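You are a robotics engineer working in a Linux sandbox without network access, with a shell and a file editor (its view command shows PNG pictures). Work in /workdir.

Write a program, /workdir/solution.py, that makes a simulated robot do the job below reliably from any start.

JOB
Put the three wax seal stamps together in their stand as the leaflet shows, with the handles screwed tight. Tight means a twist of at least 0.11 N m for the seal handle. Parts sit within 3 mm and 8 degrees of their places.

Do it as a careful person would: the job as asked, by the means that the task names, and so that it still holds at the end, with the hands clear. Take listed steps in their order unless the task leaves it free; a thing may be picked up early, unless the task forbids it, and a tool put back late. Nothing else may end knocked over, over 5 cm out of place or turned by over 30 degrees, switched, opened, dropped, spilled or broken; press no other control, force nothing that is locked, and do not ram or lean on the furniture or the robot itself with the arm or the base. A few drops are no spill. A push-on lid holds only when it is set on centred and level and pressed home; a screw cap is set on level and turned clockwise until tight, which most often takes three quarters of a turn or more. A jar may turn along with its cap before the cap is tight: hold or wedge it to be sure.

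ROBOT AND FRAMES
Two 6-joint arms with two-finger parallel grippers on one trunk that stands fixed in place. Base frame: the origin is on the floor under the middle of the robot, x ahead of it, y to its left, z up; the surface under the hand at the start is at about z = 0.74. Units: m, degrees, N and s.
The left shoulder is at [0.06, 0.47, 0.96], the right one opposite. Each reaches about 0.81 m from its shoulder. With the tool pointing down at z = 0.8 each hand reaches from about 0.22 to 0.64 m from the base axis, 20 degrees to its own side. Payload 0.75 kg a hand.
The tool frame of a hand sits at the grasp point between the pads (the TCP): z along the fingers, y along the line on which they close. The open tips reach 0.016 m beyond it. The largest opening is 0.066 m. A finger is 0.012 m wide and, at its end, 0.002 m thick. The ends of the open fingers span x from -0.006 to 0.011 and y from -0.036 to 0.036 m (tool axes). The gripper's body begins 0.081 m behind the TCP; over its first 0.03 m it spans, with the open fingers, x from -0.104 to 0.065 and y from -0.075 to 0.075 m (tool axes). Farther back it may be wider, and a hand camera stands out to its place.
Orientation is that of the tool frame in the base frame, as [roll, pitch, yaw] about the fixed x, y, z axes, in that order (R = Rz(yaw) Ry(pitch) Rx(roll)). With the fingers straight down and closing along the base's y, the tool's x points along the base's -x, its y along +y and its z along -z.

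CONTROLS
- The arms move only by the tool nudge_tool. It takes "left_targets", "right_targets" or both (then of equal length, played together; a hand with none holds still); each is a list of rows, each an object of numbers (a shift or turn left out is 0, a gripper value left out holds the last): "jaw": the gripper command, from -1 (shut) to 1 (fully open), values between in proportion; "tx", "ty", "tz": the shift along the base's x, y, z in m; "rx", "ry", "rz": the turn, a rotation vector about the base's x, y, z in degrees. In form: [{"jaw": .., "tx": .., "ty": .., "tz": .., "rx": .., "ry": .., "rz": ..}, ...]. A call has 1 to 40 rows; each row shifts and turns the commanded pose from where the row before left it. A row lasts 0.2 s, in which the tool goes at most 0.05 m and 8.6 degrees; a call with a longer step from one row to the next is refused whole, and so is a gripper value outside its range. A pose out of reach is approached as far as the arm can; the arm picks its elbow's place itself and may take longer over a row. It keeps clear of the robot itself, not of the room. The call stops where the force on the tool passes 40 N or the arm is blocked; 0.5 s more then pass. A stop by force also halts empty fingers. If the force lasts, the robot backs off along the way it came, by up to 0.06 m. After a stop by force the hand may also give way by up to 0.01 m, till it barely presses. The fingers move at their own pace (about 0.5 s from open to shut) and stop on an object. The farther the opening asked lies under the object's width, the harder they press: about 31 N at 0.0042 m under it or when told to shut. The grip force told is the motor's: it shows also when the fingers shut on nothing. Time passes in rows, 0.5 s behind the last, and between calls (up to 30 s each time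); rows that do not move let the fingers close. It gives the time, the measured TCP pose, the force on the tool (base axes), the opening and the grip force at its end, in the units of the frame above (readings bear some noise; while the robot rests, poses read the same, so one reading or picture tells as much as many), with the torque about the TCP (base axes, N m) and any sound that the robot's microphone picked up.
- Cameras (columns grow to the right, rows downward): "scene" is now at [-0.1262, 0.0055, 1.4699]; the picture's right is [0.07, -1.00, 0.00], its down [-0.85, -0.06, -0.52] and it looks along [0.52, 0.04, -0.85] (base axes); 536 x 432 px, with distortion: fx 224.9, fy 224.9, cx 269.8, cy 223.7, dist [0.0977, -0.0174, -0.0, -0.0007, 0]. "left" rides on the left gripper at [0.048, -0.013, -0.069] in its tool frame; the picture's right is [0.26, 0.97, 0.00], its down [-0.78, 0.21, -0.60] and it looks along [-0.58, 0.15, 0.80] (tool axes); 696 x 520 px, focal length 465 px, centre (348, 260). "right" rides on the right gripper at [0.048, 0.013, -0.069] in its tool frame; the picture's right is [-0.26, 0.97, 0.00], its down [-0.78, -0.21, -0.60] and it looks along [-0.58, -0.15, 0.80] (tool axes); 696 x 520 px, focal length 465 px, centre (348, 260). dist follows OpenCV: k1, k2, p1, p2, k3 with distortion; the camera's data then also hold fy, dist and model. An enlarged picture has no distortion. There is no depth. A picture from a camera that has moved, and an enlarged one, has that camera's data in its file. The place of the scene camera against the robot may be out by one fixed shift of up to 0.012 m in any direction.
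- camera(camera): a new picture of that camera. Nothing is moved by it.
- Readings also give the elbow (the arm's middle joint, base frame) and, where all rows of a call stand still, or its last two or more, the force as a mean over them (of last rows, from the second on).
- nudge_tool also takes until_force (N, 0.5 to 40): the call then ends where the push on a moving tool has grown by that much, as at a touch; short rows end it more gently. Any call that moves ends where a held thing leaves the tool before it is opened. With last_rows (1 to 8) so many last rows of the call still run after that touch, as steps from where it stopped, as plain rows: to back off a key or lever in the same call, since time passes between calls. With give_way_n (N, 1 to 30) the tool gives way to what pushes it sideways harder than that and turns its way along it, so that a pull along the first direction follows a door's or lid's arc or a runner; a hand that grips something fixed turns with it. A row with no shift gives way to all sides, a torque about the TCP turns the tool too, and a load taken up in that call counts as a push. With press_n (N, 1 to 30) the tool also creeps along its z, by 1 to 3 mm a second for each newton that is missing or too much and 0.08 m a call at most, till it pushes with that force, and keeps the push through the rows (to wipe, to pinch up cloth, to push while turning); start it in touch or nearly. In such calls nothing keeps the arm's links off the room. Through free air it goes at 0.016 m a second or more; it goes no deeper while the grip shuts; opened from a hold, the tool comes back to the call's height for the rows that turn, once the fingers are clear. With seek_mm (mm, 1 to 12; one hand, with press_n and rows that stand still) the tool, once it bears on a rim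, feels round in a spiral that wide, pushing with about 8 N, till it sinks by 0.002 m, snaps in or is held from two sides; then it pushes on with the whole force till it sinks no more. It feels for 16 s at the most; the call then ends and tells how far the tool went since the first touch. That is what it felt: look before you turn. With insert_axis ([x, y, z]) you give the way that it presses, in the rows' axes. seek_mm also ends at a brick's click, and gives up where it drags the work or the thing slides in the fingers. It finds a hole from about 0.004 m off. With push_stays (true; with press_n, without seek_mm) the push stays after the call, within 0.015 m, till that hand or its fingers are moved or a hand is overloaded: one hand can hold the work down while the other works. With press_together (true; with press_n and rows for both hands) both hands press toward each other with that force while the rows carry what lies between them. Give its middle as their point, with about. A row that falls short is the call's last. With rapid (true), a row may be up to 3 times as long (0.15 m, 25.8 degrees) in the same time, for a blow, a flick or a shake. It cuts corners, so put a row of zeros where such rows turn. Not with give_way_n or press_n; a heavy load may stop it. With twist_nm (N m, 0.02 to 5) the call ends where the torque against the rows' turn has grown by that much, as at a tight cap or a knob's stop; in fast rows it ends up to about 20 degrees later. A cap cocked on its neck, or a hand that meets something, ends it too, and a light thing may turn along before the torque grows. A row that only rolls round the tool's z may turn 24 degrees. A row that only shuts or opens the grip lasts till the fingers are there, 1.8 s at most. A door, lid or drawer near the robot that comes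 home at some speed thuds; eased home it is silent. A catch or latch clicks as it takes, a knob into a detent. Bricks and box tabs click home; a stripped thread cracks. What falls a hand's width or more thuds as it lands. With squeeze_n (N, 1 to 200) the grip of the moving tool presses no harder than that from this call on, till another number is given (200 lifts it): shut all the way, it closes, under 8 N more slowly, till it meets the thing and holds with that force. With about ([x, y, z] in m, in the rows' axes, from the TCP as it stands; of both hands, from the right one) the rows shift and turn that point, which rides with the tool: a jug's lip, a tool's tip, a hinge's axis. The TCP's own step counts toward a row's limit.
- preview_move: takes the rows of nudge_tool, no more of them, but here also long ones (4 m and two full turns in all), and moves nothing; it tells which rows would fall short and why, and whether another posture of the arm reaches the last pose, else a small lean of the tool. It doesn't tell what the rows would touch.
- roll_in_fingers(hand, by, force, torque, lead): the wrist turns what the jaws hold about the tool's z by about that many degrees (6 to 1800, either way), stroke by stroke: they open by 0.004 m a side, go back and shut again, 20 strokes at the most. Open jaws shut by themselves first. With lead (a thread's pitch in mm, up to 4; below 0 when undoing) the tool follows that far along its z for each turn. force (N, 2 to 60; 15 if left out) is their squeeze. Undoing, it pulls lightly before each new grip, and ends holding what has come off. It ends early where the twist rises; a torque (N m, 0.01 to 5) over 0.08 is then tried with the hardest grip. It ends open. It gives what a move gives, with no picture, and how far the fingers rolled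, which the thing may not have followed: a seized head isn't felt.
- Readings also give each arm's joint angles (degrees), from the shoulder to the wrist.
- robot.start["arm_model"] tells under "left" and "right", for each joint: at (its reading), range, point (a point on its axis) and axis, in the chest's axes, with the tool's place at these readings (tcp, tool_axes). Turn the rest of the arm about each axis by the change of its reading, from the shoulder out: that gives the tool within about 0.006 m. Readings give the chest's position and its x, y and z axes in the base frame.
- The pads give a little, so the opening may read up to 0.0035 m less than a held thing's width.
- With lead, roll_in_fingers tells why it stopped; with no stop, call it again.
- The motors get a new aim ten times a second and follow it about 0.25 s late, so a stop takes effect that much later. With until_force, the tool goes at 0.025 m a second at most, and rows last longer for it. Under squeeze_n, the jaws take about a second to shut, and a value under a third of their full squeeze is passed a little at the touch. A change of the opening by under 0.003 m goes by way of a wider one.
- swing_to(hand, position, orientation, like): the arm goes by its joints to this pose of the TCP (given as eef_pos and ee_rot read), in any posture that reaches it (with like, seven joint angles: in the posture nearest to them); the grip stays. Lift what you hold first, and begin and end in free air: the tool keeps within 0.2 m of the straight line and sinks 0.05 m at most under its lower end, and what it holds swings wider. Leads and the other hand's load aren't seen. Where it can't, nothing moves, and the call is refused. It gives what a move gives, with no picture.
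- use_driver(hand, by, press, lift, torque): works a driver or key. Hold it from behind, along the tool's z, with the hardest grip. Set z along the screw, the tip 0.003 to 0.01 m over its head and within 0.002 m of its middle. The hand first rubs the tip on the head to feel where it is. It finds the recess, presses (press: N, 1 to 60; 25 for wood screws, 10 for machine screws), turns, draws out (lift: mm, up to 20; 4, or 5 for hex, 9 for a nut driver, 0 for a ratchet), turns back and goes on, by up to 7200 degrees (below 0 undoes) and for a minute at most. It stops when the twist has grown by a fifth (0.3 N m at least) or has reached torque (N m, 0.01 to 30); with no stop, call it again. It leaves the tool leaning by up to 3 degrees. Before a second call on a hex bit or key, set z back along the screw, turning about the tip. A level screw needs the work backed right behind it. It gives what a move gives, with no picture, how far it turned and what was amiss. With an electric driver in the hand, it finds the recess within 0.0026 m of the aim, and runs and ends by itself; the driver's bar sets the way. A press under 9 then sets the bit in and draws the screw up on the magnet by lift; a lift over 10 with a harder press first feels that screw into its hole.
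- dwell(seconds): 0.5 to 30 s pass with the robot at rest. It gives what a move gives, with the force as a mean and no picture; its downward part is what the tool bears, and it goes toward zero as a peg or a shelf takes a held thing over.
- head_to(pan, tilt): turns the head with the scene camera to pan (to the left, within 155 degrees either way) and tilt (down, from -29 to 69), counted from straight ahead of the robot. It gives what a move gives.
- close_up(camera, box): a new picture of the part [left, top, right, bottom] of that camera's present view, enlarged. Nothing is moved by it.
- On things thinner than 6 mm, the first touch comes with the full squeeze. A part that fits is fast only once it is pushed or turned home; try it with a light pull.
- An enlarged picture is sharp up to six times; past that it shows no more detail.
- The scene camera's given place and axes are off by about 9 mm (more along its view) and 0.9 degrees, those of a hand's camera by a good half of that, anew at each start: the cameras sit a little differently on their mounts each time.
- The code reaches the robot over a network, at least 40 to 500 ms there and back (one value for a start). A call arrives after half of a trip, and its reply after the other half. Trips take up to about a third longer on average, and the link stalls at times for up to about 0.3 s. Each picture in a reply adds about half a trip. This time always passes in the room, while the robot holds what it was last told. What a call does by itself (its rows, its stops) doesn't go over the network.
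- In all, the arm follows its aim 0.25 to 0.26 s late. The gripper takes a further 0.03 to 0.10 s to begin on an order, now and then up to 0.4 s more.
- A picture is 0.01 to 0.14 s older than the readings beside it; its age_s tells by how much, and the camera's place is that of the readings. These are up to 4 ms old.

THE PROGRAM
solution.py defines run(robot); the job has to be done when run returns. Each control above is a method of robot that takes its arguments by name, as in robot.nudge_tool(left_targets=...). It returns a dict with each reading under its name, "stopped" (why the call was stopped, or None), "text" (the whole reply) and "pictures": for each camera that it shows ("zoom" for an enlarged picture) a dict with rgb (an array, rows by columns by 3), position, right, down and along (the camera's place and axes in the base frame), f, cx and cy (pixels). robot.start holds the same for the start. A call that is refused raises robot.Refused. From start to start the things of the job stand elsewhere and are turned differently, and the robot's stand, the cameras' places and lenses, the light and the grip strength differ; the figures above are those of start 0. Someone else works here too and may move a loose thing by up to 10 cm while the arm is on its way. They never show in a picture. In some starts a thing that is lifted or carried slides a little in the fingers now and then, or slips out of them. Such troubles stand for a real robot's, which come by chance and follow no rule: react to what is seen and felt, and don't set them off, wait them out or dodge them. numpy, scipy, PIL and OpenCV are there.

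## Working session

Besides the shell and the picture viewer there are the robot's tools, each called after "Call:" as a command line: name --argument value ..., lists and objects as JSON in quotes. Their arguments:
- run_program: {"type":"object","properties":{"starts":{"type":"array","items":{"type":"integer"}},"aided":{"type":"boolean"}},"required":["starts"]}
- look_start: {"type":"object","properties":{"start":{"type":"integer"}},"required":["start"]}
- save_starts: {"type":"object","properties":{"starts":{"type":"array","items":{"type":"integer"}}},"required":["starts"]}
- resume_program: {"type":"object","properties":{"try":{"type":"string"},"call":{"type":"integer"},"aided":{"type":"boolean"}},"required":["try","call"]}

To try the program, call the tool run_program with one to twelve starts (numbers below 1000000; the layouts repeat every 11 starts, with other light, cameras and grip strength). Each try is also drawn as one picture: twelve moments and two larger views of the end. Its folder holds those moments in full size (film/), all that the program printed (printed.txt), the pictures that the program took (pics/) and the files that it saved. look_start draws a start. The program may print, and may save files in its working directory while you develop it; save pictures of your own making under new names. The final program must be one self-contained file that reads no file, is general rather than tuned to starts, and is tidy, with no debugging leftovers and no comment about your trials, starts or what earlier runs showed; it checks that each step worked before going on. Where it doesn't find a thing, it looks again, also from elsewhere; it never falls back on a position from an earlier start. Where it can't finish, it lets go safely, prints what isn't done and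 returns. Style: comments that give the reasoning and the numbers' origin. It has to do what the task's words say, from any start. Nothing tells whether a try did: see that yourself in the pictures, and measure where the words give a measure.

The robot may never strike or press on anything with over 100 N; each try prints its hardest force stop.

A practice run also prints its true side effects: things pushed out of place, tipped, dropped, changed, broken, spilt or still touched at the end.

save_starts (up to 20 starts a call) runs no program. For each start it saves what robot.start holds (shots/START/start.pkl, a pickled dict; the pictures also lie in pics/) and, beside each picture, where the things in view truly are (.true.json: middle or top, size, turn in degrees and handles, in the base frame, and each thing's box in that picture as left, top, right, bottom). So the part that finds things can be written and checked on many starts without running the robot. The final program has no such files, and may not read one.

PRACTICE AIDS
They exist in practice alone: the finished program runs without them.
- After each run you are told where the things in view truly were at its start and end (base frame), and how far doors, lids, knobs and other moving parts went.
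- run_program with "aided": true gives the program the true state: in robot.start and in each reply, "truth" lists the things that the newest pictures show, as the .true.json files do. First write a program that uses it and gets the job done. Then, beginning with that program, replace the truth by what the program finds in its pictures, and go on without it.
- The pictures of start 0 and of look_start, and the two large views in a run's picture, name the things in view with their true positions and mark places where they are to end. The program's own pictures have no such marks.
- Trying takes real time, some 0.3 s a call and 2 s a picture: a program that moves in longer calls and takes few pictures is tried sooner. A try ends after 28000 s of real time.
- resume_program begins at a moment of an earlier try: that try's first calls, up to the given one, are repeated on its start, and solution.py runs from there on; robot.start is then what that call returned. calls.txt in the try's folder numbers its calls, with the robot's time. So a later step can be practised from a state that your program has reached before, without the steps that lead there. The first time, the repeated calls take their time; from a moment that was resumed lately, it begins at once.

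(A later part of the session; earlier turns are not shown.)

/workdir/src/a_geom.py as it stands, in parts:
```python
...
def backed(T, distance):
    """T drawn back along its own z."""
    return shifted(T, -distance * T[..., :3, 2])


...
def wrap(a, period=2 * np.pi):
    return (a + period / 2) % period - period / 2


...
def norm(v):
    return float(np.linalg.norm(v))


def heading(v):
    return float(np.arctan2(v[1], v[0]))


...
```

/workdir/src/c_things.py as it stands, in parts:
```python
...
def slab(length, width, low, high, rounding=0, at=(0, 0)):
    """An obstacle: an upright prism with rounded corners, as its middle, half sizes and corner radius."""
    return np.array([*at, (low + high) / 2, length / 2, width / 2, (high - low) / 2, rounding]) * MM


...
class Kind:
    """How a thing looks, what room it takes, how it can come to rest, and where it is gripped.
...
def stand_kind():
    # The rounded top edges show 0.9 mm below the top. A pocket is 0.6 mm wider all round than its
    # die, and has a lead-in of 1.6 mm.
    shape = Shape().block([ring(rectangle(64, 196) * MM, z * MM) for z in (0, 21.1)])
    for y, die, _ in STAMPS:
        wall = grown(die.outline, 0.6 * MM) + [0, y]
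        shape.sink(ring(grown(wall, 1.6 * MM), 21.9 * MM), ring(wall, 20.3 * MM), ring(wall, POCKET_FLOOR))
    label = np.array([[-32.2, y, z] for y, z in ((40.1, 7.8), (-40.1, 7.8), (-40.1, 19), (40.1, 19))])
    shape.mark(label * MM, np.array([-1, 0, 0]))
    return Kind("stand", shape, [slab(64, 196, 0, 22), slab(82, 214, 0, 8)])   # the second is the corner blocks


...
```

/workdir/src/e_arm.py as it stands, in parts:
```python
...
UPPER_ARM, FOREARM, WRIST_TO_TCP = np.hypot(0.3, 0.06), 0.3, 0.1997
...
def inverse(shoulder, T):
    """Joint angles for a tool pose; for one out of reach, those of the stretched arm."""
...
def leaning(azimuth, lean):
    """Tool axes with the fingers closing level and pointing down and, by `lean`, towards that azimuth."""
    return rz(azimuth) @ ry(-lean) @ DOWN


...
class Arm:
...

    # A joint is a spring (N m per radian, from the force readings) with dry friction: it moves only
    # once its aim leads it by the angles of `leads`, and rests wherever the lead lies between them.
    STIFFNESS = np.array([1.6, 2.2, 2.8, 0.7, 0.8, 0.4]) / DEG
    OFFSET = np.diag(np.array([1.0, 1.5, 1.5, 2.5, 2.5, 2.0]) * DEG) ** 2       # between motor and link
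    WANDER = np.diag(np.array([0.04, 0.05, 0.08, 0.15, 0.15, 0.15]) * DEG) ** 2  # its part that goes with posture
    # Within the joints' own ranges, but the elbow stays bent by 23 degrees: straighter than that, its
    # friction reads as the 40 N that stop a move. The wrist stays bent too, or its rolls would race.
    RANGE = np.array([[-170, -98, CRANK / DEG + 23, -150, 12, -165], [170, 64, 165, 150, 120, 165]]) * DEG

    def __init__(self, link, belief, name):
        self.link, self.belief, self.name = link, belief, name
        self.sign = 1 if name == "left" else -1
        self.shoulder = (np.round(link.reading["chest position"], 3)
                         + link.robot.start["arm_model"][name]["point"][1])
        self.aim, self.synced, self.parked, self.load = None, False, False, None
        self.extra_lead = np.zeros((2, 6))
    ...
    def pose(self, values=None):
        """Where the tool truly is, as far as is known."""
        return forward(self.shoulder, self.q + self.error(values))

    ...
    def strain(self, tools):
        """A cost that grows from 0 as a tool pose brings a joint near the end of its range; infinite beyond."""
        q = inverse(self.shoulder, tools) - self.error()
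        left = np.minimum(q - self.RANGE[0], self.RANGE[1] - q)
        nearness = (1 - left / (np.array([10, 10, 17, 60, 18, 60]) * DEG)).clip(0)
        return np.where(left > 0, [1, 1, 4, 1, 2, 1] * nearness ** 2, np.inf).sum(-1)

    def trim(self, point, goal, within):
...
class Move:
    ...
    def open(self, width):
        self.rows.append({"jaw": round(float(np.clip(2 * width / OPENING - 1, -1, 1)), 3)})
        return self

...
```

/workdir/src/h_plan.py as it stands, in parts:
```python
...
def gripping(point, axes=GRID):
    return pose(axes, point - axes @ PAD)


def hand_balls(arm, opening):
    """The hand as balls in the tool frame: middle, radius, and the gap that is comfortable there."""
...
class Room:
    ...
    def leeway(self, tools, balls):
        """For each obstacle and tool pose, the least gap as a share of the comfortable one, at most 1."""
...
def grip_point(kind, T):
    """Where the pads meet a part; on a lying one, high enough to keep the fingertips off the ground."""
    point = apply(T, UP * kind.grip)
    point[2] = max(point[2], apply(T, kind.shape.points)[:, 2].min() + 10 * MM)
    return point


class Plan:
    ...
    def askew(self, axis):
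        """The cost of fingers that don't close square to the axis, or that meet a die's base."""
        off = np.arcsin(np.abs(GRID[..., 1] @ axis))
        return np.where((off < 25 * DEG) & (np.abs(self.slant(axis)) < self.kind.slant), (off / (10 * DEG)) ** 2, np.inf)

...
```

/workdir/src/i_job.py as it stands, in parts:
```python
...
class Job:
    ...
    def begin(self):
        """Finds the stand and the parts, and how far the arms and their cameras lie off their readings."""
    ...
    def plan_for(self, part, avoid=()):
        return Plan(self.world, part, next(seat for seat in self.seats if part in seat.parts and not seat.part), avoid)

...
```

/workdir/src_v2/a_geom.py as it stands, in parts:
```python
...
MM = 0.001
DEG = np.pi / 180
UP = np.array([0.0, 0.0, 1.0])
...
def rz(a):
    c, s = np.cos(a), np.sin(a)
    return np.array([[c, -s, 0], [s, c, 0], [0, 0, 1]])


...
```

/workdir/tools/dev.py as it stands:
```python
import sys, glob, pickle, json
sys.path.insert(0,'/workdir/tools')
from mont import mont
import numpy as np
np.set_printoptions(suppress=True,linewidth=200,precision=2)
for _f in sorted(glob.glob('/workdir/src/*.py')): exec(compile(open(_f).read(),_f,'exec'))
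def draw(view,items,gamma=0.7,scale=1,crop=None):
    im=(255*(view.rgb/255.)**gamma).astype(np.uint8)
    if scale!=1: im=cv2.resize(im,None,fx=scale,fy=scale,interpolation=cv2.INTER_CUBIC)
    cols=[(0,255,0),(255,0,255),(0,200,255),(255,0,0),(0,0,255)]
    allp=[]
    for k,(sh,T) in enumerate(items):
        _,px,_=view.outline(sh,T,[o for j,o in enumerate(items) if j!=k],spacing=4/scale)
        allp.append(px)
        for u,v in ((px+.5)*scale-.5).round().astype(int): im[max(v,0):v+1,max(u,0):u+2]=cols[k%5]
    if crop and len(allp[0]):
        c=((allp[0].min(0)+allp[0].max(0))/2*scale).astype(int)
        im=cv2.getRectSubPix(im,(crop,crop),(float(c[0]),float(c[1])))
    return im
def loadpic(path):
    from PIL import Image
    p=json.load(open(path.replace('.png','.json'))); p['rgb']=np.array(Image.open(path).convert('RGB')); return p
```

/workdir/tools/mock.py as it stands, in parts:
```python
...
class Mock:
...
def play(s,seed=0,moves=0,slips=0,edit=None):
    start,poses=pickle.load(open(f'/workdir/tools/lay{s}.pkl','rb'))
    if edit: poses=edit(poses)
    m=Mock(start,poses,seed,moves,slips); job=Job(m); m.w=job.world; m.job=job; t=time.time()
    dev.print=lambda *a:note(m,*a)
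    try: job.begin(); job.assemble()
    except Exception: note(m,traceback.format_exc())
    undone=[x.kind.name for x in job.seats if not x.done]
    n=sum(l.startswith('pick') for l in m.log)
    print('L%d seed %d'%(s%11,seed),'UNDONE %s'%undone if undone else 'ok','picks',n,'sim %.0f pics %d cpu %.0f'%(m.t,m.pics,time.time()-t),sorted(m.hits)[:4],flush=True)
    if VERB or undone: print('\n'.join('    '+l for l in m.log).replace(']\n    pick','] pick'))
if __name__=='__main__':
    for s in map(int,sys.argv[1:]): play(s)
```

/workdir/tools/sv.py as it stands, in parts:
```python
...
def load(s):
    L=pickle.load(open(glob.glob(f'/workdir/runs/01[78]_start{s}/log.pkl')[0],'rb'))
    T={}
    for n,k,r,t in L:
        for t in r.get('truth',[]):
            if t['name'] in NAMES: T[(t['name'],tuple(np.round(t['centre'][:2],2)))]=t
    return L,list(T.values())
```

```bash
cd /workdir
(V=1 timeout 500 python3 tools/mock.py 24 25 26 27 > /tmp/a.txt & V=1 timeout 500 python3 tools/mock.py 28 29 30 31 32 > /tmp/b.txt; wait); grep -v screw /tmp/a.txt | cut -c1-150; grep -v screw /tmp/b.txt | cut -c1-150
```

```text
L2 seed 0 ok picks 11 sim 991 pics 92 cpu 22 []
    [2.1] pick square die [ 0.55 -0.19] t0 r az96 l50 b61 -> [0.54 0.08] t0 r az38 l50 b37
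    [0.0] pick oblong die [0.35 0.1 ] t0 r az42 l30 b52 -> [ 0.54 -0.04] t0 r az67 l30 b47
    [0.0] pick hexagonal die [0.58 0.27] t0 l az-53 l30 b78 -> [0.54 0.02] t0 l az-45 l30 b47
    [1.2] pick collar [0.38 0.24] t0 l az-109 l15 b101 -> [0.54 0.08] t0 l az-37 l15 b41
    [0.3] pick collar [ 0.44 -0.24] t0 r az91 l25 b96 -> [ 0.54 -0.04] t0 r az30 l25 b45
    [0.8] pick collar [ 0.48 -0.11] t0 r az-28 l35 b62 -> [0.54 0.02] t0 r az45 l35 b40
    [0.7] pick teal handle [0.32 0.27] t0 l az-103 l40 b122 -> [0.54 0.02] t0 l az-90 l40 b35
    [4.8] pick red handle [ 0.41 -0.06] t88 r az-173 l-30 b87 -> [0.27 0.12] t0 r az113 l58 b65
    [0.0] pick red handle [0.27 0.12] t0 l az-8 l25 b107 -> [0.54 0.08] t0 l az-98 l25 b31
    [3.1] pick yellow handle [0.45 0.16] t0 l az-9 l25 b90 -> [0.27 0.  ] t0 l az-7 l25 b76
    [0.1] pick yellow handle [0.27 0.  ] t0 r az7 l35 b80 -> [ 0.54 -0.04] t0 r az-15 l35 b25
L3 seed 0 ok picks 15 sim 1161 pics 111 cpu 23 []
    [2.1] pick square die [ 0.62 -0.26] t0 r az-37 l50 b59 -> [0.35 0.1 ] t0 r az30 l50 b63
    [0.3] pick square die [0.35 0.1 ] t0 l az15 l35 b88 -> [0.59 0.03] t0 l az-45 l35 b39
    [3.0] pick oblong die [0.49 0.23] t0 l az-64 l25 b92 -> [0.27 0.  ] t0 l az-127 l25 b75
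    [0.0] pick oblong die [0.27 0.  ] t0 r az97 l25 b86 -> [ 0.59 -0.09] t0 r az38 l25 b42
    [0.2] pick hexagonal die [ 0.56 -0.25] t0 r az64 l40 b82 -> [ 0.59 -0.03] t0 r az53 l40 b45
    [1.0] pick collar [0.48 0.04] t0 l az-97 l35 b55 -> [0.59 0.03] t0 l az-37 l35 b39
    [6.2] pick collar [0.66 0.12] t0 l az-21 l40 b42 -> [0.27 0.  ] t11 l az-23 l28 b84
    [0.5] pick collar [0.27 0.  ] t0 r az143 l25 b68 -> [ 0.59 -0.09] t0 r az38 l25 b41
    [7.3] pick collar [0.45 0.1 ] t91 l az178 l-25 b78 -> [ 0.35 -0.1 ] t11 l az-30 l54 b64
    [1.0] pick collar [ 0.35 -0.1 ] t0 r az8 l35 b98 -> [ 0.59 -0.03] t0 r az37 l35 b39
    [4.2] pick teal handle [0.55 0.27] t0 l az47 l50 b70 -> [ 0.59 -0.03] t0 l az-67 l50 b28
    [15.6] pick red handle [ 0.66 -0.19] t84 r az11 l50 b45 -> [0.32 0.09] t84 r az30 l50 b60
    [5.6] pick red handle [0.32 0.09] t84 l az15 l-25 b61 -> [ 0.35 -0.1 ] t0 l az-22 l60 b62
    [1.0] pick red handle [ 0.35 -0.1 ] t0 l az-22 l45 b55 -> [0.59 0.03] t0 l az-83 l45 b25
    [0.1] pick yellow handle [0.38 0.  ] t0 r az91 l35 b75 -> [ 0.59 -0.09] t0 r az-15 l35 b28
L4 seed 0 ok picks 11 sim 989 pics 92 cpu 17 []
    [0.0] pick square die [0.48 0.34] t0 l az29 l25 b102 -> [0.54 0.08] t0 l az-75 l25 b49
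    [0.4] pick oblong die [0.59 0.19] t0 l az-61 l40 b70 -> [ 0.54 -0.04] t0 l az-45 l40 b41
    [3.6] pick hexagonal die [ 0.62 -0.16] t27 r az6 l30 b45 -> [0.27 0.08] t0 r az119 l57 b71
    [0.0] pick hexagonal die [0.27 0.08] t0 l az-15 l30 b102 -> [0.54 0.02] t0 l az-45 l30 b47
    [0.6] pick collar [0.44 0.26] t0 l az7 l15 b100 -> [0.54 0.08] t0 l az-38 l15 b40
    [0.4] pick collar [ 0.51 -0.13] t0 r az-8 l25 b68 -> [ 0.54 -0.04] t0 r az30 l25 b44
    [1.1] pick collar [0.38 0.07] t0 l az-7 l25 b81 -> [0.54 0.02] t0 l az-45 l25 b38
    [0.4] pick teal handle [0.35 0.2 ] t0 l az13 l40 b112 -> [0.54 0.02] t0 l az-90 l40 b35
    [4.9] pick red handle [ 0.54 -0.25] t88 r az-94 l-30 b77 -> [0.27 0.12] t0 r az27 l59 b64
    [0.0] pick red handle [0.27 0.12] t0 l az-15 l25 b109 -> [0.54 0.08] t0 l az-98 l25 b31
    [0.1] pick yellow handle [ 0.3  -0.15] t0 r az95 l35 b115 -> [ 0.54 -0.04] t0 r az-15 l35 b25
L5 seed 0 ok picks 12 sim 1001 pics 96 cpu 19 []
    [3.0] pick square die [ 0.61 -0.24] t0 r az1 l25 b62 -> [ 0.27 -0.  ] t0 r az-15 l24 b66
    [0.0] pick square die [ 0.27 -0.  ] t0 l az-97 l25 b86 -> [0.54 0.08] t0 l az-38 l25 b57
    [5.4] pick collar [ 0.63 -0.1 ] t0 r az6 l35 b37 -> [ 0.27 -0.  ] t12 r az7 l22 b75
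    [0.3] pick oblong die [0.34 0.12] t0 r az27 l40 b49 -> [ 0.54 -0.04] t0 r az82 l39 b48
    [0.0] pick hexagonal die [0.51 0.37] t0 l az45 l30 b94 -> [0.54 0.02] t0 l az-53 l29 b45
    [0.0] pick collar [0.59 0.32] t0 l az-44 l25 b75 -> [0.54 0.08] t0 l az-82 l24 b43
    [0.0] pick collar [ 0.6  -0.19] t0 r az6 l25 b58 -> [ 0.54 -0.04] t0 r az45 l24 b44
    [0.7] pick collar [ 0.27 -0.  ] t0 l az7 l25 b70 -> [0.54 0.02] t0 l az-45 l25 b38
    [0.2] pick teal handle [0.52 0.27] t0 l az14 l40 b96 -> [0.54 0.02] t0 l az-90 l39 b34
    [0.0] pick red handle [0.46 0.03] t0 l az1 l25 b53 -> [0.54 0.08] t0 l az-97 l24 b29
    [4.6] pick yellow handle [ 0.45 -0.25] t82 r az-89 l-25 b98 -> [0.27 0.12] t0 r az29 l58 b65
    [0.1] pick yellow handle [0.27 0.12] t0 r az30 l35 b53 -> [ 0.54 -0.04] t0 r az-15 l35 b25
L6 seed 0 ok picks 10 sim 954 pics 88 cpu 20 []
    [0.0] pick square die [0.52 0.22] t0 l az8 l25 b83 -> [0.54 0.08] t0 l az-83 l25 b45
    [0.0] pick oblong die [ 0.37 -0.01] t0 r az78 l25 b77 -> [ 0.54 -0.04] t0 r az52 l25 b44
    [0.1] pick hexagonal die [ 0.36 -0.12] t0 l az-54 l35 b51 -> [0.54 0.02] t0 l az-45 l35 b54
    [0.1] pick collar [0.57 0.21] t0 l az-1 l15 b60 -> [0.54 0.08] t0 l az-37 l15 b40
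    [0.4] pick collar [ 0.53 -0.13] t0 r az-4 l25 b62 -> [ 0.54 -0.04] t0 r az30 l25 b44
    [1.6] pick collar [ 0.38 -0.2 ] t0 r az91 l35 b106 -> [0.54 0.02] t0 r az45 l35 b41
    [0.4] pick teal handle [0.34 0.16] t0 l az2 l40 b110 -> [0.54 0.02] t0 l az-90 l40 b35
    [3.0] pick red handle [ 0.56 -0.23] t0 r az12 l25 b78 -> [ 0.27 -0.  ] t0 r az15 l25 b79
    [0.0] pick red handle [ 0.27 -0.  ] t0 l az-98 l25 b86 -> [0.54 0.08] t0 l az-98 l25 b31
    [0.7] pick yellow handle [0.47 0.11] t0 r az43 l45 b42 -> [ 0.54 -0.04] t0 r az-15 l45 b34
L7 seed 0 ok picks 12 sim 1006 pics 95 cpu 18 []
    [0.0] pick square die [0.65 0.25] t0 l az-44 l25 b49 -> [0.54 0.03] t0 l az-37 l24 b41
    [3.0] pick oblong die [0.54 0.21] t0 l az5 l25 b77 -> [0.27 0.06] t0 l az-23 l24 b97
    [0.0] pick oblong die [0.27 0.06] t0 r az82 l25 b73 -> [ 0.54 -0.09] t0 r az7 l25 b54
    [0.6] pick hexagonal die [0.41 0.27] t0 l az46 l40 b99 -> [ 0.54 -0.03] t0 l az-53 l39 b44
    [0.0] pick collar [0.58 0.21] t0 l az0 l25 b67 -> [0.54 0.03] t0 l az-45 l24 b40
    [1.3] pick collar [ 0.42 -0.05] t0 r az1 l15 b63 -> [ 0.54 -0.09] t0 r az30 l14 b42
    [5.2] pick collar [0.34 0.13] t0 l az-150 l-0 b87 -> [0.27 0.06] t0 l az-150 l1 b81
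    [0.5] pick collar [0.27 0.06] t0 r az7 l25 b57 -> [ 0.54 -0.03] t0 r az45 l25 b42
    [0.1] pick teal handle [ 0.35 -0.01] t0 r az5 l35 b74 -> [ 0.54 -0.03] t0 r az-8 l34 b28
    [3.2] pick red handle [ 0.59 -0.25] t0 r az1 l25 b69 -> [ 0.27 -0.  ] t0 r az0 l24 b73
    [0.2] pick red handle [ 0.27 -0.  ] t0 l az-127 l35 b78 -> [0.54 0.03] t0 l az-90 l35 b32
    [0.0] pick yellow handle [ 0.37 -0.18] t0 r az-2 l25 b106 -> [ 0.54 -0.09] t0 r az-22 l24 b32
L8 seed 0 UNDONE ['collar', 'teal handle'] picks 7 sim 703 pics 67 cpu 16 []
    [0.0] pick square die [0.41 0.14] t0 l az1 l30 b95
    NOPOST -> [0.59 0.08] t0 l az-22 l30 b45
    [2.9] pick oblong die [0.6  0.33] t0 l az-78 l50 b64 -> [ 0.59 -0.04] t0 l az-45 l50 b36
    [1.9] pick hexagonal die [ 0.42 -0.18] t0 r az-27 l50 b91 -> [0.59 0.02] t0 r az23 l50 b36
    [0.6] pick collar [0.58 0.38] t0 l az32 l30 b82 -> [0.59 0.08] t0 l az-45 l30 b46
    [3.3] pick collar [ 0.54 -0.1 ] t0 r az21 l50 b83 -> [ 0.59 -0.04] t0 r az67 l50 b50
    Trouble: the collar is out of reach.
    Trouble: the collar is out of reach.
    [0.2] pick red handle [ 0.5  -0.05] t0 l az-66 l40 b47 -> [0.59 0.08] t0 l az-82 l40 b35
    [1.0] pick yellow handle [ 0.55 -0.17] t0 r az-7 l45 b79 -> [ 0.59 -0.04] t0 r az0 l45 b35
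L9 seed 0 ok picks 11 sim 965 pics 92 cpu 24 []
    [0.0] pick square die [0.42 0.18] t0 l az5 l25 b96 -> [0.54 0.08] t0 l az-83 l25 b45
    [1.1] pick oblong die [0.5  0.23] t0 l az-54 l45 b104 -> [ 0.54 -0.04] t0 l az-67 l45 b42
    [0.2] pick hexagonal die [ 0.57 -0.2 ] t0 r az-7 l35 b75 -> [0.54 0.02] t0 r az45 l35 b41
    [0.1] pick collar [0.52 0.28] t0 l az-88 l15 b76 -> [0.54 0.08] t0 l az-37 l15 b41
    [0.7] pick collar [ 0.64 -0.13] t0 r az23 l35 b47 -> [ 0.54 -0.04] t0 r az22 l35 b56
    [10.9] pick collar [0.62 0.28] t88 l az1 l10 b40 -> [0.28 0.08] t88 l az-150 l10 b86
    [6.9] pick collar [0.28 0.08] t88 l az-150 l-20 b83 -> [0.27 0.08] t23 l az-135 l45 b90
    [0.6] pick collar [0.27 0.08] t0 l az-120 l25 b96 -> [0.54 0.02] t0 l az-45 l26 b40
    [0.4] pick teal handle [0.36 0.23] t0 l az-96 l40 b113 -> [0.54 0.02] t0 l az-90 l40 b35
    [0.0] pick red handle [0.34 0.  ] t0 l az-22 l25 b76 -> [0.54 0.08] t0 l az-97 l25 b31
    [0.1] pick yellow handle [ 0.37 -0.19] t0 r az-3 l35 b111 -> [ 0.54 -0.04] t0 r az-15 l35 b25
L10 seed 0 ok picks 13 sim 1058 pics 101 cpu 22 []
    [0.0] pick square die [ 0.38 -0.2 ] t0 r az-10 l30 b106 -> [ 0.54 -0.02] t0 r az45 l30 b47
    [3.0] pick oblong die [0.42 0.24] t0 l az18 l25 b103 -> [ 0.27 -0.  ] t0 l az-143 l25 b68
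    [0.0] pick oblong die [ 0.27 -0.  ] t0 r az97 l25 b86 -> [ 0.54 -0.14] t0 r az90 l25 b54
    [0.1] pick hexagonal die [ 0.61 -0.08] t0 r az31 l35 b50 -> [ 0.54 -0.08] t0 r az15 l35 b64
    [0.4] pick collar [ 0.54 -0.23] t0 r az-30 l30 b72 -> [ 0.54 -0.02] t0 r az38 l30 b46
    [4.3] pick collar [0.6  0.15] t0 l az1 l20 b43 -> [0.27 0.  ] t11 l az-0 l8 b67
    [0.3] pick collar [0.27 0.  ] t0 r az0 l10 b68 -> [ 0.54 -0.14] t0 r az-0 l10 b47
    [6.7] pick collar [0.4  0.08] t91 l az177 l-20 b79 -> [ 0.27 -0.12] t23 l az-105 l47 b64
    [0.3] pick collar [ 0.27 -0.12] t0 r az113 l15 b102 -> [ 0.54 -0.08] t0 r az37 l14 b40
    [3.0] pick teal handle [0.52 0.18] t0 l az-49 l25 b79 -> [ 0.27 -0.  ] t0 l az-37 l25 b86
    [0.0] pick teal handle [ 0.27 -0.  ] t0 r az37 l25 b87 -> [ 0.54 -0.08] t0 r az-22 l25 b27
    [3.0] pick red handle [ 0.57 -0.28] t0 r az-33 l25 b69 -> [ 0.54 -0.02] t0 r az15 l25 b26
    [0.0] pick yellow handle [ 0.35 -0.28] t0 r az-19 l25 b120 -> [ 0.54 -0.14] t0 r az-45 l25 b34
```

```bash
cd /workdir; cat > tools/p2.py <<'E'
from mock import *
def setup(s,edit=None):
    start,poses=pickle.load(open(f'/workdir/tools/lay{s}.pkl','rb'))
    if edit: poses=edit(poses)
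    m=Mock(start,poses); job=Job(m); m.w=job.world; m.job=job; job.begin(); return job
if __name__=='__main__':
  for s,near in ((22,(.597,-.006)),(30,(.682,.12)),(25,(.66,-.19))):
    job=setup(s); w=job.world
    part=min(w.parts,key=lambda p:norm(p.pose()[:2,3]-near)); print(part,part.pose()[:3,3]*1e3,part.pose()[:3,2],'leaflet',w.leaflet.pose()[:3,3],heading(w.leaflet.pose()[:3,0])/DEG)
    p=job.plan_for(part)
    for spare in (16,7):
        tools=gripping(grip_point(part.kind,part.pose()),rz(p.first)@GRID)
        out=[]
        for arm in w.arms:
            st=arm.strain(tools)
            for a,l in zip(*np.nonzero(np.isfinite(st))):
                way=backed(tools[a,l][None],APPROACH*np.array([[0],[.5],[1]]))
                lw={str(k):round(float(v.min()),2) for k,v in p.room.leeway(way,hand_balls(arm,part.kind.width+spare*MM)).items() if v.min()<1}
                out.append((st[a,l]+sum(8*(1-v)**2 for v in lw.values())+min(p.askew(p.axis)[a,l],9),arm.name,round(wrap(p.first+AZIMUTHS[a])/DEG),round(LEANS[l]/DEG),round(st[a,l],1),lw,round(p.askew(p.axis)[a,l],1)))
        for o in sorted(out,key=lambda o:o[0])[:4]: print(spare,*o[1:])
E
cd tools; python3 p2.py
```

```text
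collar [596.46  -6.12 749.36] [-0.01 -0.    1.  ] leaflet [0.7  0.01 0.74] 5.714712473212144
16 right 60 50 1.2 {'stand': 0.0, 'board': 0.68} 0.0
16 right 23 50 1.3 {'stand': 0.0, 'board': 0.68} 0.0
16 right 53 45 1.2 {'stand': 0.0, 'board': 0.66} 0.0
16 right 30 45 1.3 {'stand': 0.0, 'board': 0.66} 0.0
7 right 60 50 1.2 {'stand': 0.0, 'board': 0.76} 0.0
7 right 23 50 1.3 {'stand': 0.0, 'board': 0.76} 0.0
7 right 53 45 1.2 {'stand': 0.0, 'board': 0.74} 0.0
7 right 30 45 1.3 {'stand': 0.0, 'board': 0.74} 0.0
collar [673.32 120.   750.03] [ 1.    0.   -0.01] leaflet [0.75 0.03 0.74] -4.0373910833552955
red handle [ 663.64 -188.09  749.54] [ 0.99 -0.07  0.09] leaflet [ 0.74 -0.07  0.74] 8.129085790160145
16 right 18 45 1.7 {} 5.0
16 right 11 50 2.0 {'board': 0.33, 'square die': 0.78} 2.2
16 right 26 45 1.7 {} inf
16 right 33 50 2.3 {'board': 0.71, 'square die': 0.44, 'hexagonal die': 0.95} inf
7 right 18 45 1.7 {} 5.0
7 right 11 50 2.0 {'board': 0.33, 'square die': 0.78} 2.2
7 right 26 45 1.7 {} inf
7 right 33 50 2.3 {'board': 0.71, 'square die': 0.44, 'hexagonal die': 0.95} inf
```

```bash
cd /workdir/tools; python3 - <<'E'
from p2 import *
job=setup(30); w=job.world
part=min(w.parts,key=lambda p:norm(p.pose()[:2,3]-(.682,.12)))
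g=grip_point(part.kind,part.pose()); print(g,w.arms[0].shoulder)
for l in (40,45,50,55):
  for az in (-30,-15):
    T=gripping(g,leaning(az*DEG,l*DEG)); q=inverse(w.arms[0].shoulder,T); print(l,az,q/DEG,norm(backed(T,WRIST_TO_TCP)[:3,3]-w.arms[0].shoulder),w.arms[0].strain(T))
E
```

```text
[0.68 0.12 0.75] [0.06 0.47 0.96]
40 -30 [-29.14  67.8   42.4   -1.11  29.81   1.62] 0.583783647855812 inf
40 -15 [-32.51  69.63  38.63  19.86  34.7  -30.13] 0.5888034597053267 inf
45 -30 [-29.12  65.22  50.3   -1.87  19.49   2.38] 0.5712113231007097 inf
45 -15 [-32.92  66.82  46.95  30.07  25.74 -40.42] 0.5768669802198618 inf
50 -30 [-29.1   63.84  56.11  -3.95  10.07   4.46] 0.5602150220409713 inf
50 -15 [-33.32  65.35  52.9   47.32  19.12 -57.71] 0.5664729137631387 inf
55 -30 [-29.08  63.31  60.5  -32.25   1.41  32.77] 0.5509750636034603 inf
55 -15 [-33.69  64.78  57.3   74.3   15.83 -84.69] 0.5577885851113659 inf
```

```bash
cd /workdir; python3 - <<'E'
p='/workdir/src/e_arm.py'; s=open(p).read()
s=s.replace("[170, 64, 165, 150, 120, 165]","[170, 69.5, 165, 150, 120, 165]")
s=s.replace('''        nearness = (1 - left / (np.array([10, 10, 17, 60, 18, 60]) * DEG)).clip(0)
        return np.where(left > 0, [1, 1, 4, 1, 2, 1] * nearness ** 2, np.inf).sum(-1)
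''','''        nearness = (1 - left / (np.array([10, 4, 17, 130, 18, 145]) * DEG)).clip(0)
        return np.where(left > 0, [1, 1, 4, 1, 1.5, 1.2] * nearness ** 2, np.inf).sum(-1)
''')
open(p,'w').write(s)
E
cd tools; python3 p2.py
```

```text
collar [596.46  -6.12 749.36] [-0.01 -0.    1.  ] leaflet [0.7  0.01 0.74] 5.714712473212144
16 right 23 45 0.2 {'stand': 0.0, 'board': 0.66} 0.0
16 right 60 45 0.2 {'stand': 0.0, 'board': 0.66} 0.0
16 right 15 50 0.3 {'stand': 0.0, 'board': 0.68} 0.0
16 left -22 50 0.3 {'stand': 0.0, 'board': 0.68} 0.0
7 right 23 45 0.2 {'stand': 0.0, 'board': 0.74} 0.0
7 right 60 45 0.2 {'stand': 0.0, 'board': 0.74} 0.0
7 right 15 50 0.3 {'stand': 0.0, 'board': 0.76} 0.0
7 left -22 50 0.3 {'stand': 0.0, 'board': 0.76} 0.0
collar [673.32 120.   750.03] [ 1.    0.   -0.01] leaflet [0.75 0.03 0.74] -4.0373910833552955
16 left -22 40 1.8 {'table': 0.69, 'stand': 0.88, 'board': 0.47} 5.1
16 left -15 45 0.5 {'table': 0.69, 'stand': 0.14, 'board': 0.67} 2.2
16 left 165 -40 2.8 {'table': 0.78, 'stand': 0.34, 'board': 0.48} 2.2
16 left -7 45 2.1 {'table': 0.69, 'stand': 0.0} 0.6
7 left -22 40 1.8 {'table': 0.77, 'board': 0.7} 5.1
7 left 165 -40 2.8 {'table': 0.87, 'stand': 0.46, 'board': 0.74} 2.2
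7 left -22 45 0.4 {'table': 0.77, 'stand': 0.64, 'board': 0.58} 5.1
7 left -15 45 0.5 {'table': 0.77, 'stand': 0.14, 'board': 0.97} 2.2
red handle [ 663.64 -188.09  749.54] [ 0.99 -0.07  0.09] leaflet [ 0.74 -0.07  0.74] 8.129085790160145
16 right 3 45 0.4 {'board': 0.96} 0.6
16 right -4 50 0.9 {'board': 0.71, 'square die': 0.68} 0.0
16 right -4 45 2.6 {} 0.0
16 right 11 45 0.2 {'board': 0.83} 2.2
7 right 3 45 0.4 {'board': 0.96} 0.6
7 right -4 50 0.9 {'board': 0.71, 'square die': 0.68} 0.0
7 right -4 45 2.6 {} 0.0
7 right 11 45 0.2 {'board': 0.83} 2.2
```

```bash
cd /workdir; python3 - <<'E'
p='/workdir/src/c_things.py'; s=open(p).read()
s=s.replace('''    return Kind("stand", shape, [slab(64, 196, 0, 22), slab(82, 214, 0, 8)])   # the second is the corner blocks''','''    corner_blocks = [slab(82, 34, 0, 8, at=(0, y)) for y in (90, -90)]
    return Kind("stand", shape, [slab(64, 196, 0, 22)] + corner_blocks)''')
open(p,'w').write(s)
E
cd tools; python3 - <<'E'
from p2 import *
job=setup(22); w=job.world
part=min(w.parts,key=lambda p:norm(p.pose()[:2,3]-(.597,-.006))); p=job.plan_for(part)
for up in (0,1.5):
 for spare in (16,8,6):
  out=[]
  for arm in w.arms:
    AZ=np.arange(-60,61,3.75)*DEG; LE=np.arange(30,56,1.25)*DEG
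    tools=gripping(grip_point(part.kind,part.pose())+UP*up*MM,leaning(AZ[:,None],LE)); st=arm.strain(tools)
    b=hand_balls(arm,part.kind.width+spare*MM)
    for a,l in zip(*np.nonzero(np.isfinite(st))):
        lw=p.room.leeway(tools[a,l][None],b).get(w.stand,np.ones(1))[0]
        if lw>0:
            each=[p.room.leeway(tools[a,l][None],b[k:k+1]).get(w.stand,np.ones(1))[0] for k in range(len(b))] if lw>.2 and st[a,l]<3 else None
            out.append((round(lw,2),arm.name,AZ[a]/DEG,LE[l]/DEG,round(st[a,l],1),each and (b[np.argmin(each)]*1e3).round()))
  print(up,spare)
  for o in sorted(out,key=lambda o:4*(1-o[0])**2*2+o[4])[:4]: print('   ',*o)
E
```

```text
0 16
0 8
0 6
    0.04 right 22.5 38.75 2.7 None
    0.06 right 22.5 37.5 4.2 None
1.5 16
    0.05 right 14.999999999999998 42.5 2.7 None
1.5 8
    0.12 right 18.75 41.25 1.9 None
    0.06 right 18.75 42.5 1.2 None
    0.14 right 18.75 40.0 3.0 None
    0.06 right 14.999999999999998 42.5 2.7 None
1.5 6
    0.14 right 18.75 41.25 1.9 None
    0.21 right 18.75 40.0 3.0 [12. 23. -4.  0.  5.]
    0.06 right 18.75 42.5 1.2 None
    0.02 right 22.5 40.0 1.6 None
```

```bash
cd /workdir/tools; python3 - <<'E'
from p2 import *
job=setup(22); w=job.world
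part=min(w.parts,key=lambda p:norm(p.pose()[:2,3]-(.597,-.006))); p=job.plan_for(part)
for up in (3,4,5):
 for spare in (8,6):
  out=[]
  for arm in w.arms:
    AZ=np.arange(-60,61,3.75)*DEG; LE=np.arange(30,56,2.5)*DEG
    tools=gripping(grip_point(part.kind,part.pose())+UP*up*MM,leaning(AZ[:,None],LE)); st=arm.strain(tools)
    b=hand_balls(arm,part.kind.width+spare*MM)
    for a,l in zip(*np.nonzero(np.isfinite(st))):
        lw=p.room.leeway(tools[a,l][None],b).get(w.stand,np.ones(1))[0]
        if lw>0:
            each=[p.room.leeway(tools[a,l][None],b[k:k+1]).get(w.stand,np.ones(1))[0] for k in range(len(b))] if lw>.2 and st[a,l]<3 else None
            out.append((round(lw,2),arm.name,AZ[a]/DEG,LE[l]/DEG,round(st[a,l],1),each and (b[np.argmin(each)]*1e3).round()))
  print(up,spare)
  for o in sorted(out,key=lambda o:4*(1-o[0])**2*2+o[4])[:4]: print('   ',*o)
E
```

```text
3 8
    0.28 right 14.999999999999998 42.5 2.6 [ 14.  28. -13.   0.   7.]
    0.07 right 18.75 45.0 0.4 None
    0.12 right 14.999999999999998 45.0 1.2 None
    0.11 right 18.75 42.5 1.2 None
3 6
    0.12 right 18.75 45.0 0.4 None
    0.29 right 14.999999999999998 42.5 2.6 [ 14.  27. -13.   0.   7.]
    0.17 right 18.75 42.5 1.2 None
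    0.12 right 14.999999999999998 45.0 1.2 None
4 8
    0.27 right 14.999999999999998 45.0 1.2 [ 14.  28. -13.   0.   7.]
    0.32 right 14.999999999999998 42.5 2.5 [12. 24. -4.  0.  6.]
    0.11 right 14.999999999999998 47.5 0.5 None
    0.27 right 11.25 45.0 2.9 [ 14.  28. -13.   0.   7.]
4 6
    0.28 right 14.999999999999998 45.0 1.2 [ 14.  27. -13.   0.   7.]
    0.37 right 14.999999999999998 42.5 2.5 [12. 23. -4.  0.  5.]
    0.13 right 18.75 45.0 0.4 None
    0.11 right 18.75 47.5 0.2 None
5 8
    0.26 right 14.999999999999998 47.5 0.5 [12. 24. -4.  0.  6.]
    0.28 right 14.999999999999998 45.0 1.1 [12. 24. -4.  0.  6.]
    0.42 right 11.25 45.0 2.8 [ 14.  28. -13.   0.   7.]
    0.26 right 11.25 47.5 1.5 [ 14.  28. -13.   0.   7.]
5 6
    0.34 right 14.999999999999998 45.0 1.1 [12. 23. -4.  0.  5.]
    0.26 right 14.999999999999998 47.5 0.5 [ 14.  27. -13.   0.   7.]
    0.43 right 11.25 45.0 2.8 [ 14.  27. -13.   0.   7.]
    0.37 right 14.999999999999998 42.5 2.5 [12. 23. -4.  0.  5.]
```

```bash
cd /workdir && ls && wc -l src/* && cat mk.sh && cat exp/hook.py
```

```text
dbg.txt
exp
mk.sh
pics
runs
shots
solution.py
src
src_v2
start0
tools
  220 src/a_geom.py
  209 src/b_view.py
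  143 src/c_things.py
   77 src/d_belief.py
  234 src/e_arm.py
  184 src/f_world.py
  172 src/g_find.py
  280 src/h_plan.py
  440 src/i_job.py
 1959 total
#!/bin/bash
cat src/*.py exp/hook.py "$@" > solution.py


# ======== dev hooks
import pickle, time, traceback
np.set_printoptions(suppress=True,linewidth=200,precision=2)
U=np.r_[[1e3]*3,[1/DEG]*3]
LOG=[]; NP=[0]; NC=[0]; OUT=open('dbg.txt','w')
def say(*a): print('[%d]'%NC[0],*a,file=OUT,flush=True)
_call=Link.call
def call(self,name,**k):
    r=_call(self,name,**k); NC[0]+=1
    if 'truth' in r: self.truth=r['truth']
    LOG.append((name,k,r,time.time()))
    if r.get('stopped'): say('STOP',r['stopped'])
    for l in r['text'].split('\n'):
        if any(w in l.lower() for w in('sound','heard','click','thud','crack')): say('TEXT',l)
    return r
Link.call=call
def overlay(view,items,others=()):
    im=(255*(view.rgb/255.)**.7).astype(np.uint8)
    for (sh,T),col in zip(items,((0,255,0),(255,0,255),(0,200,255))):
        for u,v in view.outline(sh,T,others,spacing=4)[1].round().astype(int): im[v:v+1,u:u+2]=col
    return im
_fit=World.fit
def fit(self,shot,thing,*a,**k):
    T,_,S=self.belief.expect(self.relation(shot,thing)); t=time.time()
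    f=_fit(self,shot,thing,*a,**k); NP[0]+=1
    C=shot.camera(self.belief.value)
    say('fit#%d'%NP[0],thing,'sup %.2f n %d surprise %.1f'%(f.support,f.count,f.surprise),'d',(change(C@f.T,C@T)*U).round(1),'%.1fs'%(time.time()-t))
    cv2.imwrite('fit%03d.jpg'%NP[0],overlay(shot.view,[(thing.shape,f.T),(thing.shape,T)][:1],self.in_front(shot,thing))[...,::-1])
    return f
World.fit=fit
NAMES={'square seal die':'square','hexagonal seal die':'hexagonal','oblong seal die':'oblong','seal collar':'collar','seal handle':'handle','seal stand':'stand'}
def truth(w,kind=None,near=None):
    ts=[t for t in getattr(w.link,'truth',w.link.robot.start.get('truth',[])) if NAMES.get(t['name'])==kind or kind is None]
    if near is not None: ts=sorted(ts,key=lambda t:norm(np.array(t['centre'])-near))[:1]
    return ts
def tell(w,near,r=.06):
    say('  truth',[(NAMES.get(t['name']),t['centre'],t.get('yaw'),t.get('tilt')) for t in truth(w) if norm((np.array(t['centre'])-near)[:2])<r and t['name'] in NAMES])
def run(robot):
    LOG.append(('start',{},robot.start,time.time()))
    try: main(robot)
    except Exception: say(traceback.format_exc()); print('EXC')
    finally: pickle.dump(LOG,open('log.pkl','wb'))
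def dump(w,extra=None):
    idx={id(t):i for i,t in enumerate(w.things)}
    def enc(x):
        if isinstance(x,Thing): return ('#T',idx[id(x)])
        if isinstance(x,Arm): return ('#A',w.arms.index(x))
        if isinstance(x,list): return [enc(y) for y in x]
        if isinstance(x,dict): return {enc(a):enc(b) for a,b in x.items()}
        return x
    skip=('link','belief','shape','things','arms','world')
    return dict(kinds=[t.kind for t in w.things],value=enc(w.belief.value),rows=enc(w.belief.rows),P=w.belief.P.copy(),
        objs=[{a:enc(b) for a,b in vars(o).items() if a not in skip and not callable(b)} for o in [w]+w.arms+w.things],
        start={a:b for a,b in w.link.robot.start.items()},calls=NC[0],extra=enc(extra))
def checkpoint(w,extra=None):
    pickle.dump(dump(w,extra),open('state%03d.pkl'%NC[0],'wb')); say('checkpoint')
def restore(robot,path,cls=None):
    d=pickle.load(open('/workdir/runs/'+path,'rb'))
    class R:
        start=d['start']
        def __getattr__(s,n): return getattr(robot,n)
    w=(cls or World)(R()); w.link.reading=robot.start; NC[0]=d['calls']
    w.things=[]
    for k in d['kinds']: w.add(k)
    def dec(x):
        if isinstance(x,tuple) and len(x)==2 and x[0] in('#T','#A'): return (w.things if x[0]=='#T' else w.arms)[x[1]]
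        if isinstance(x,list): return [dec(y) for y in x]
        if isinstance(x,dict): return {dec(a):dec(b) for a,b in x.items()}
        return x
    w.belief.value,w.belief.rows,w.belief.P=dec(d['value']),dec(d['rows']),d['P']
    for o,v in zip([w]+w.arms+w.things,d['objs']): vars(o).update(dec(v))
    return w,dec(d['extra'])
```

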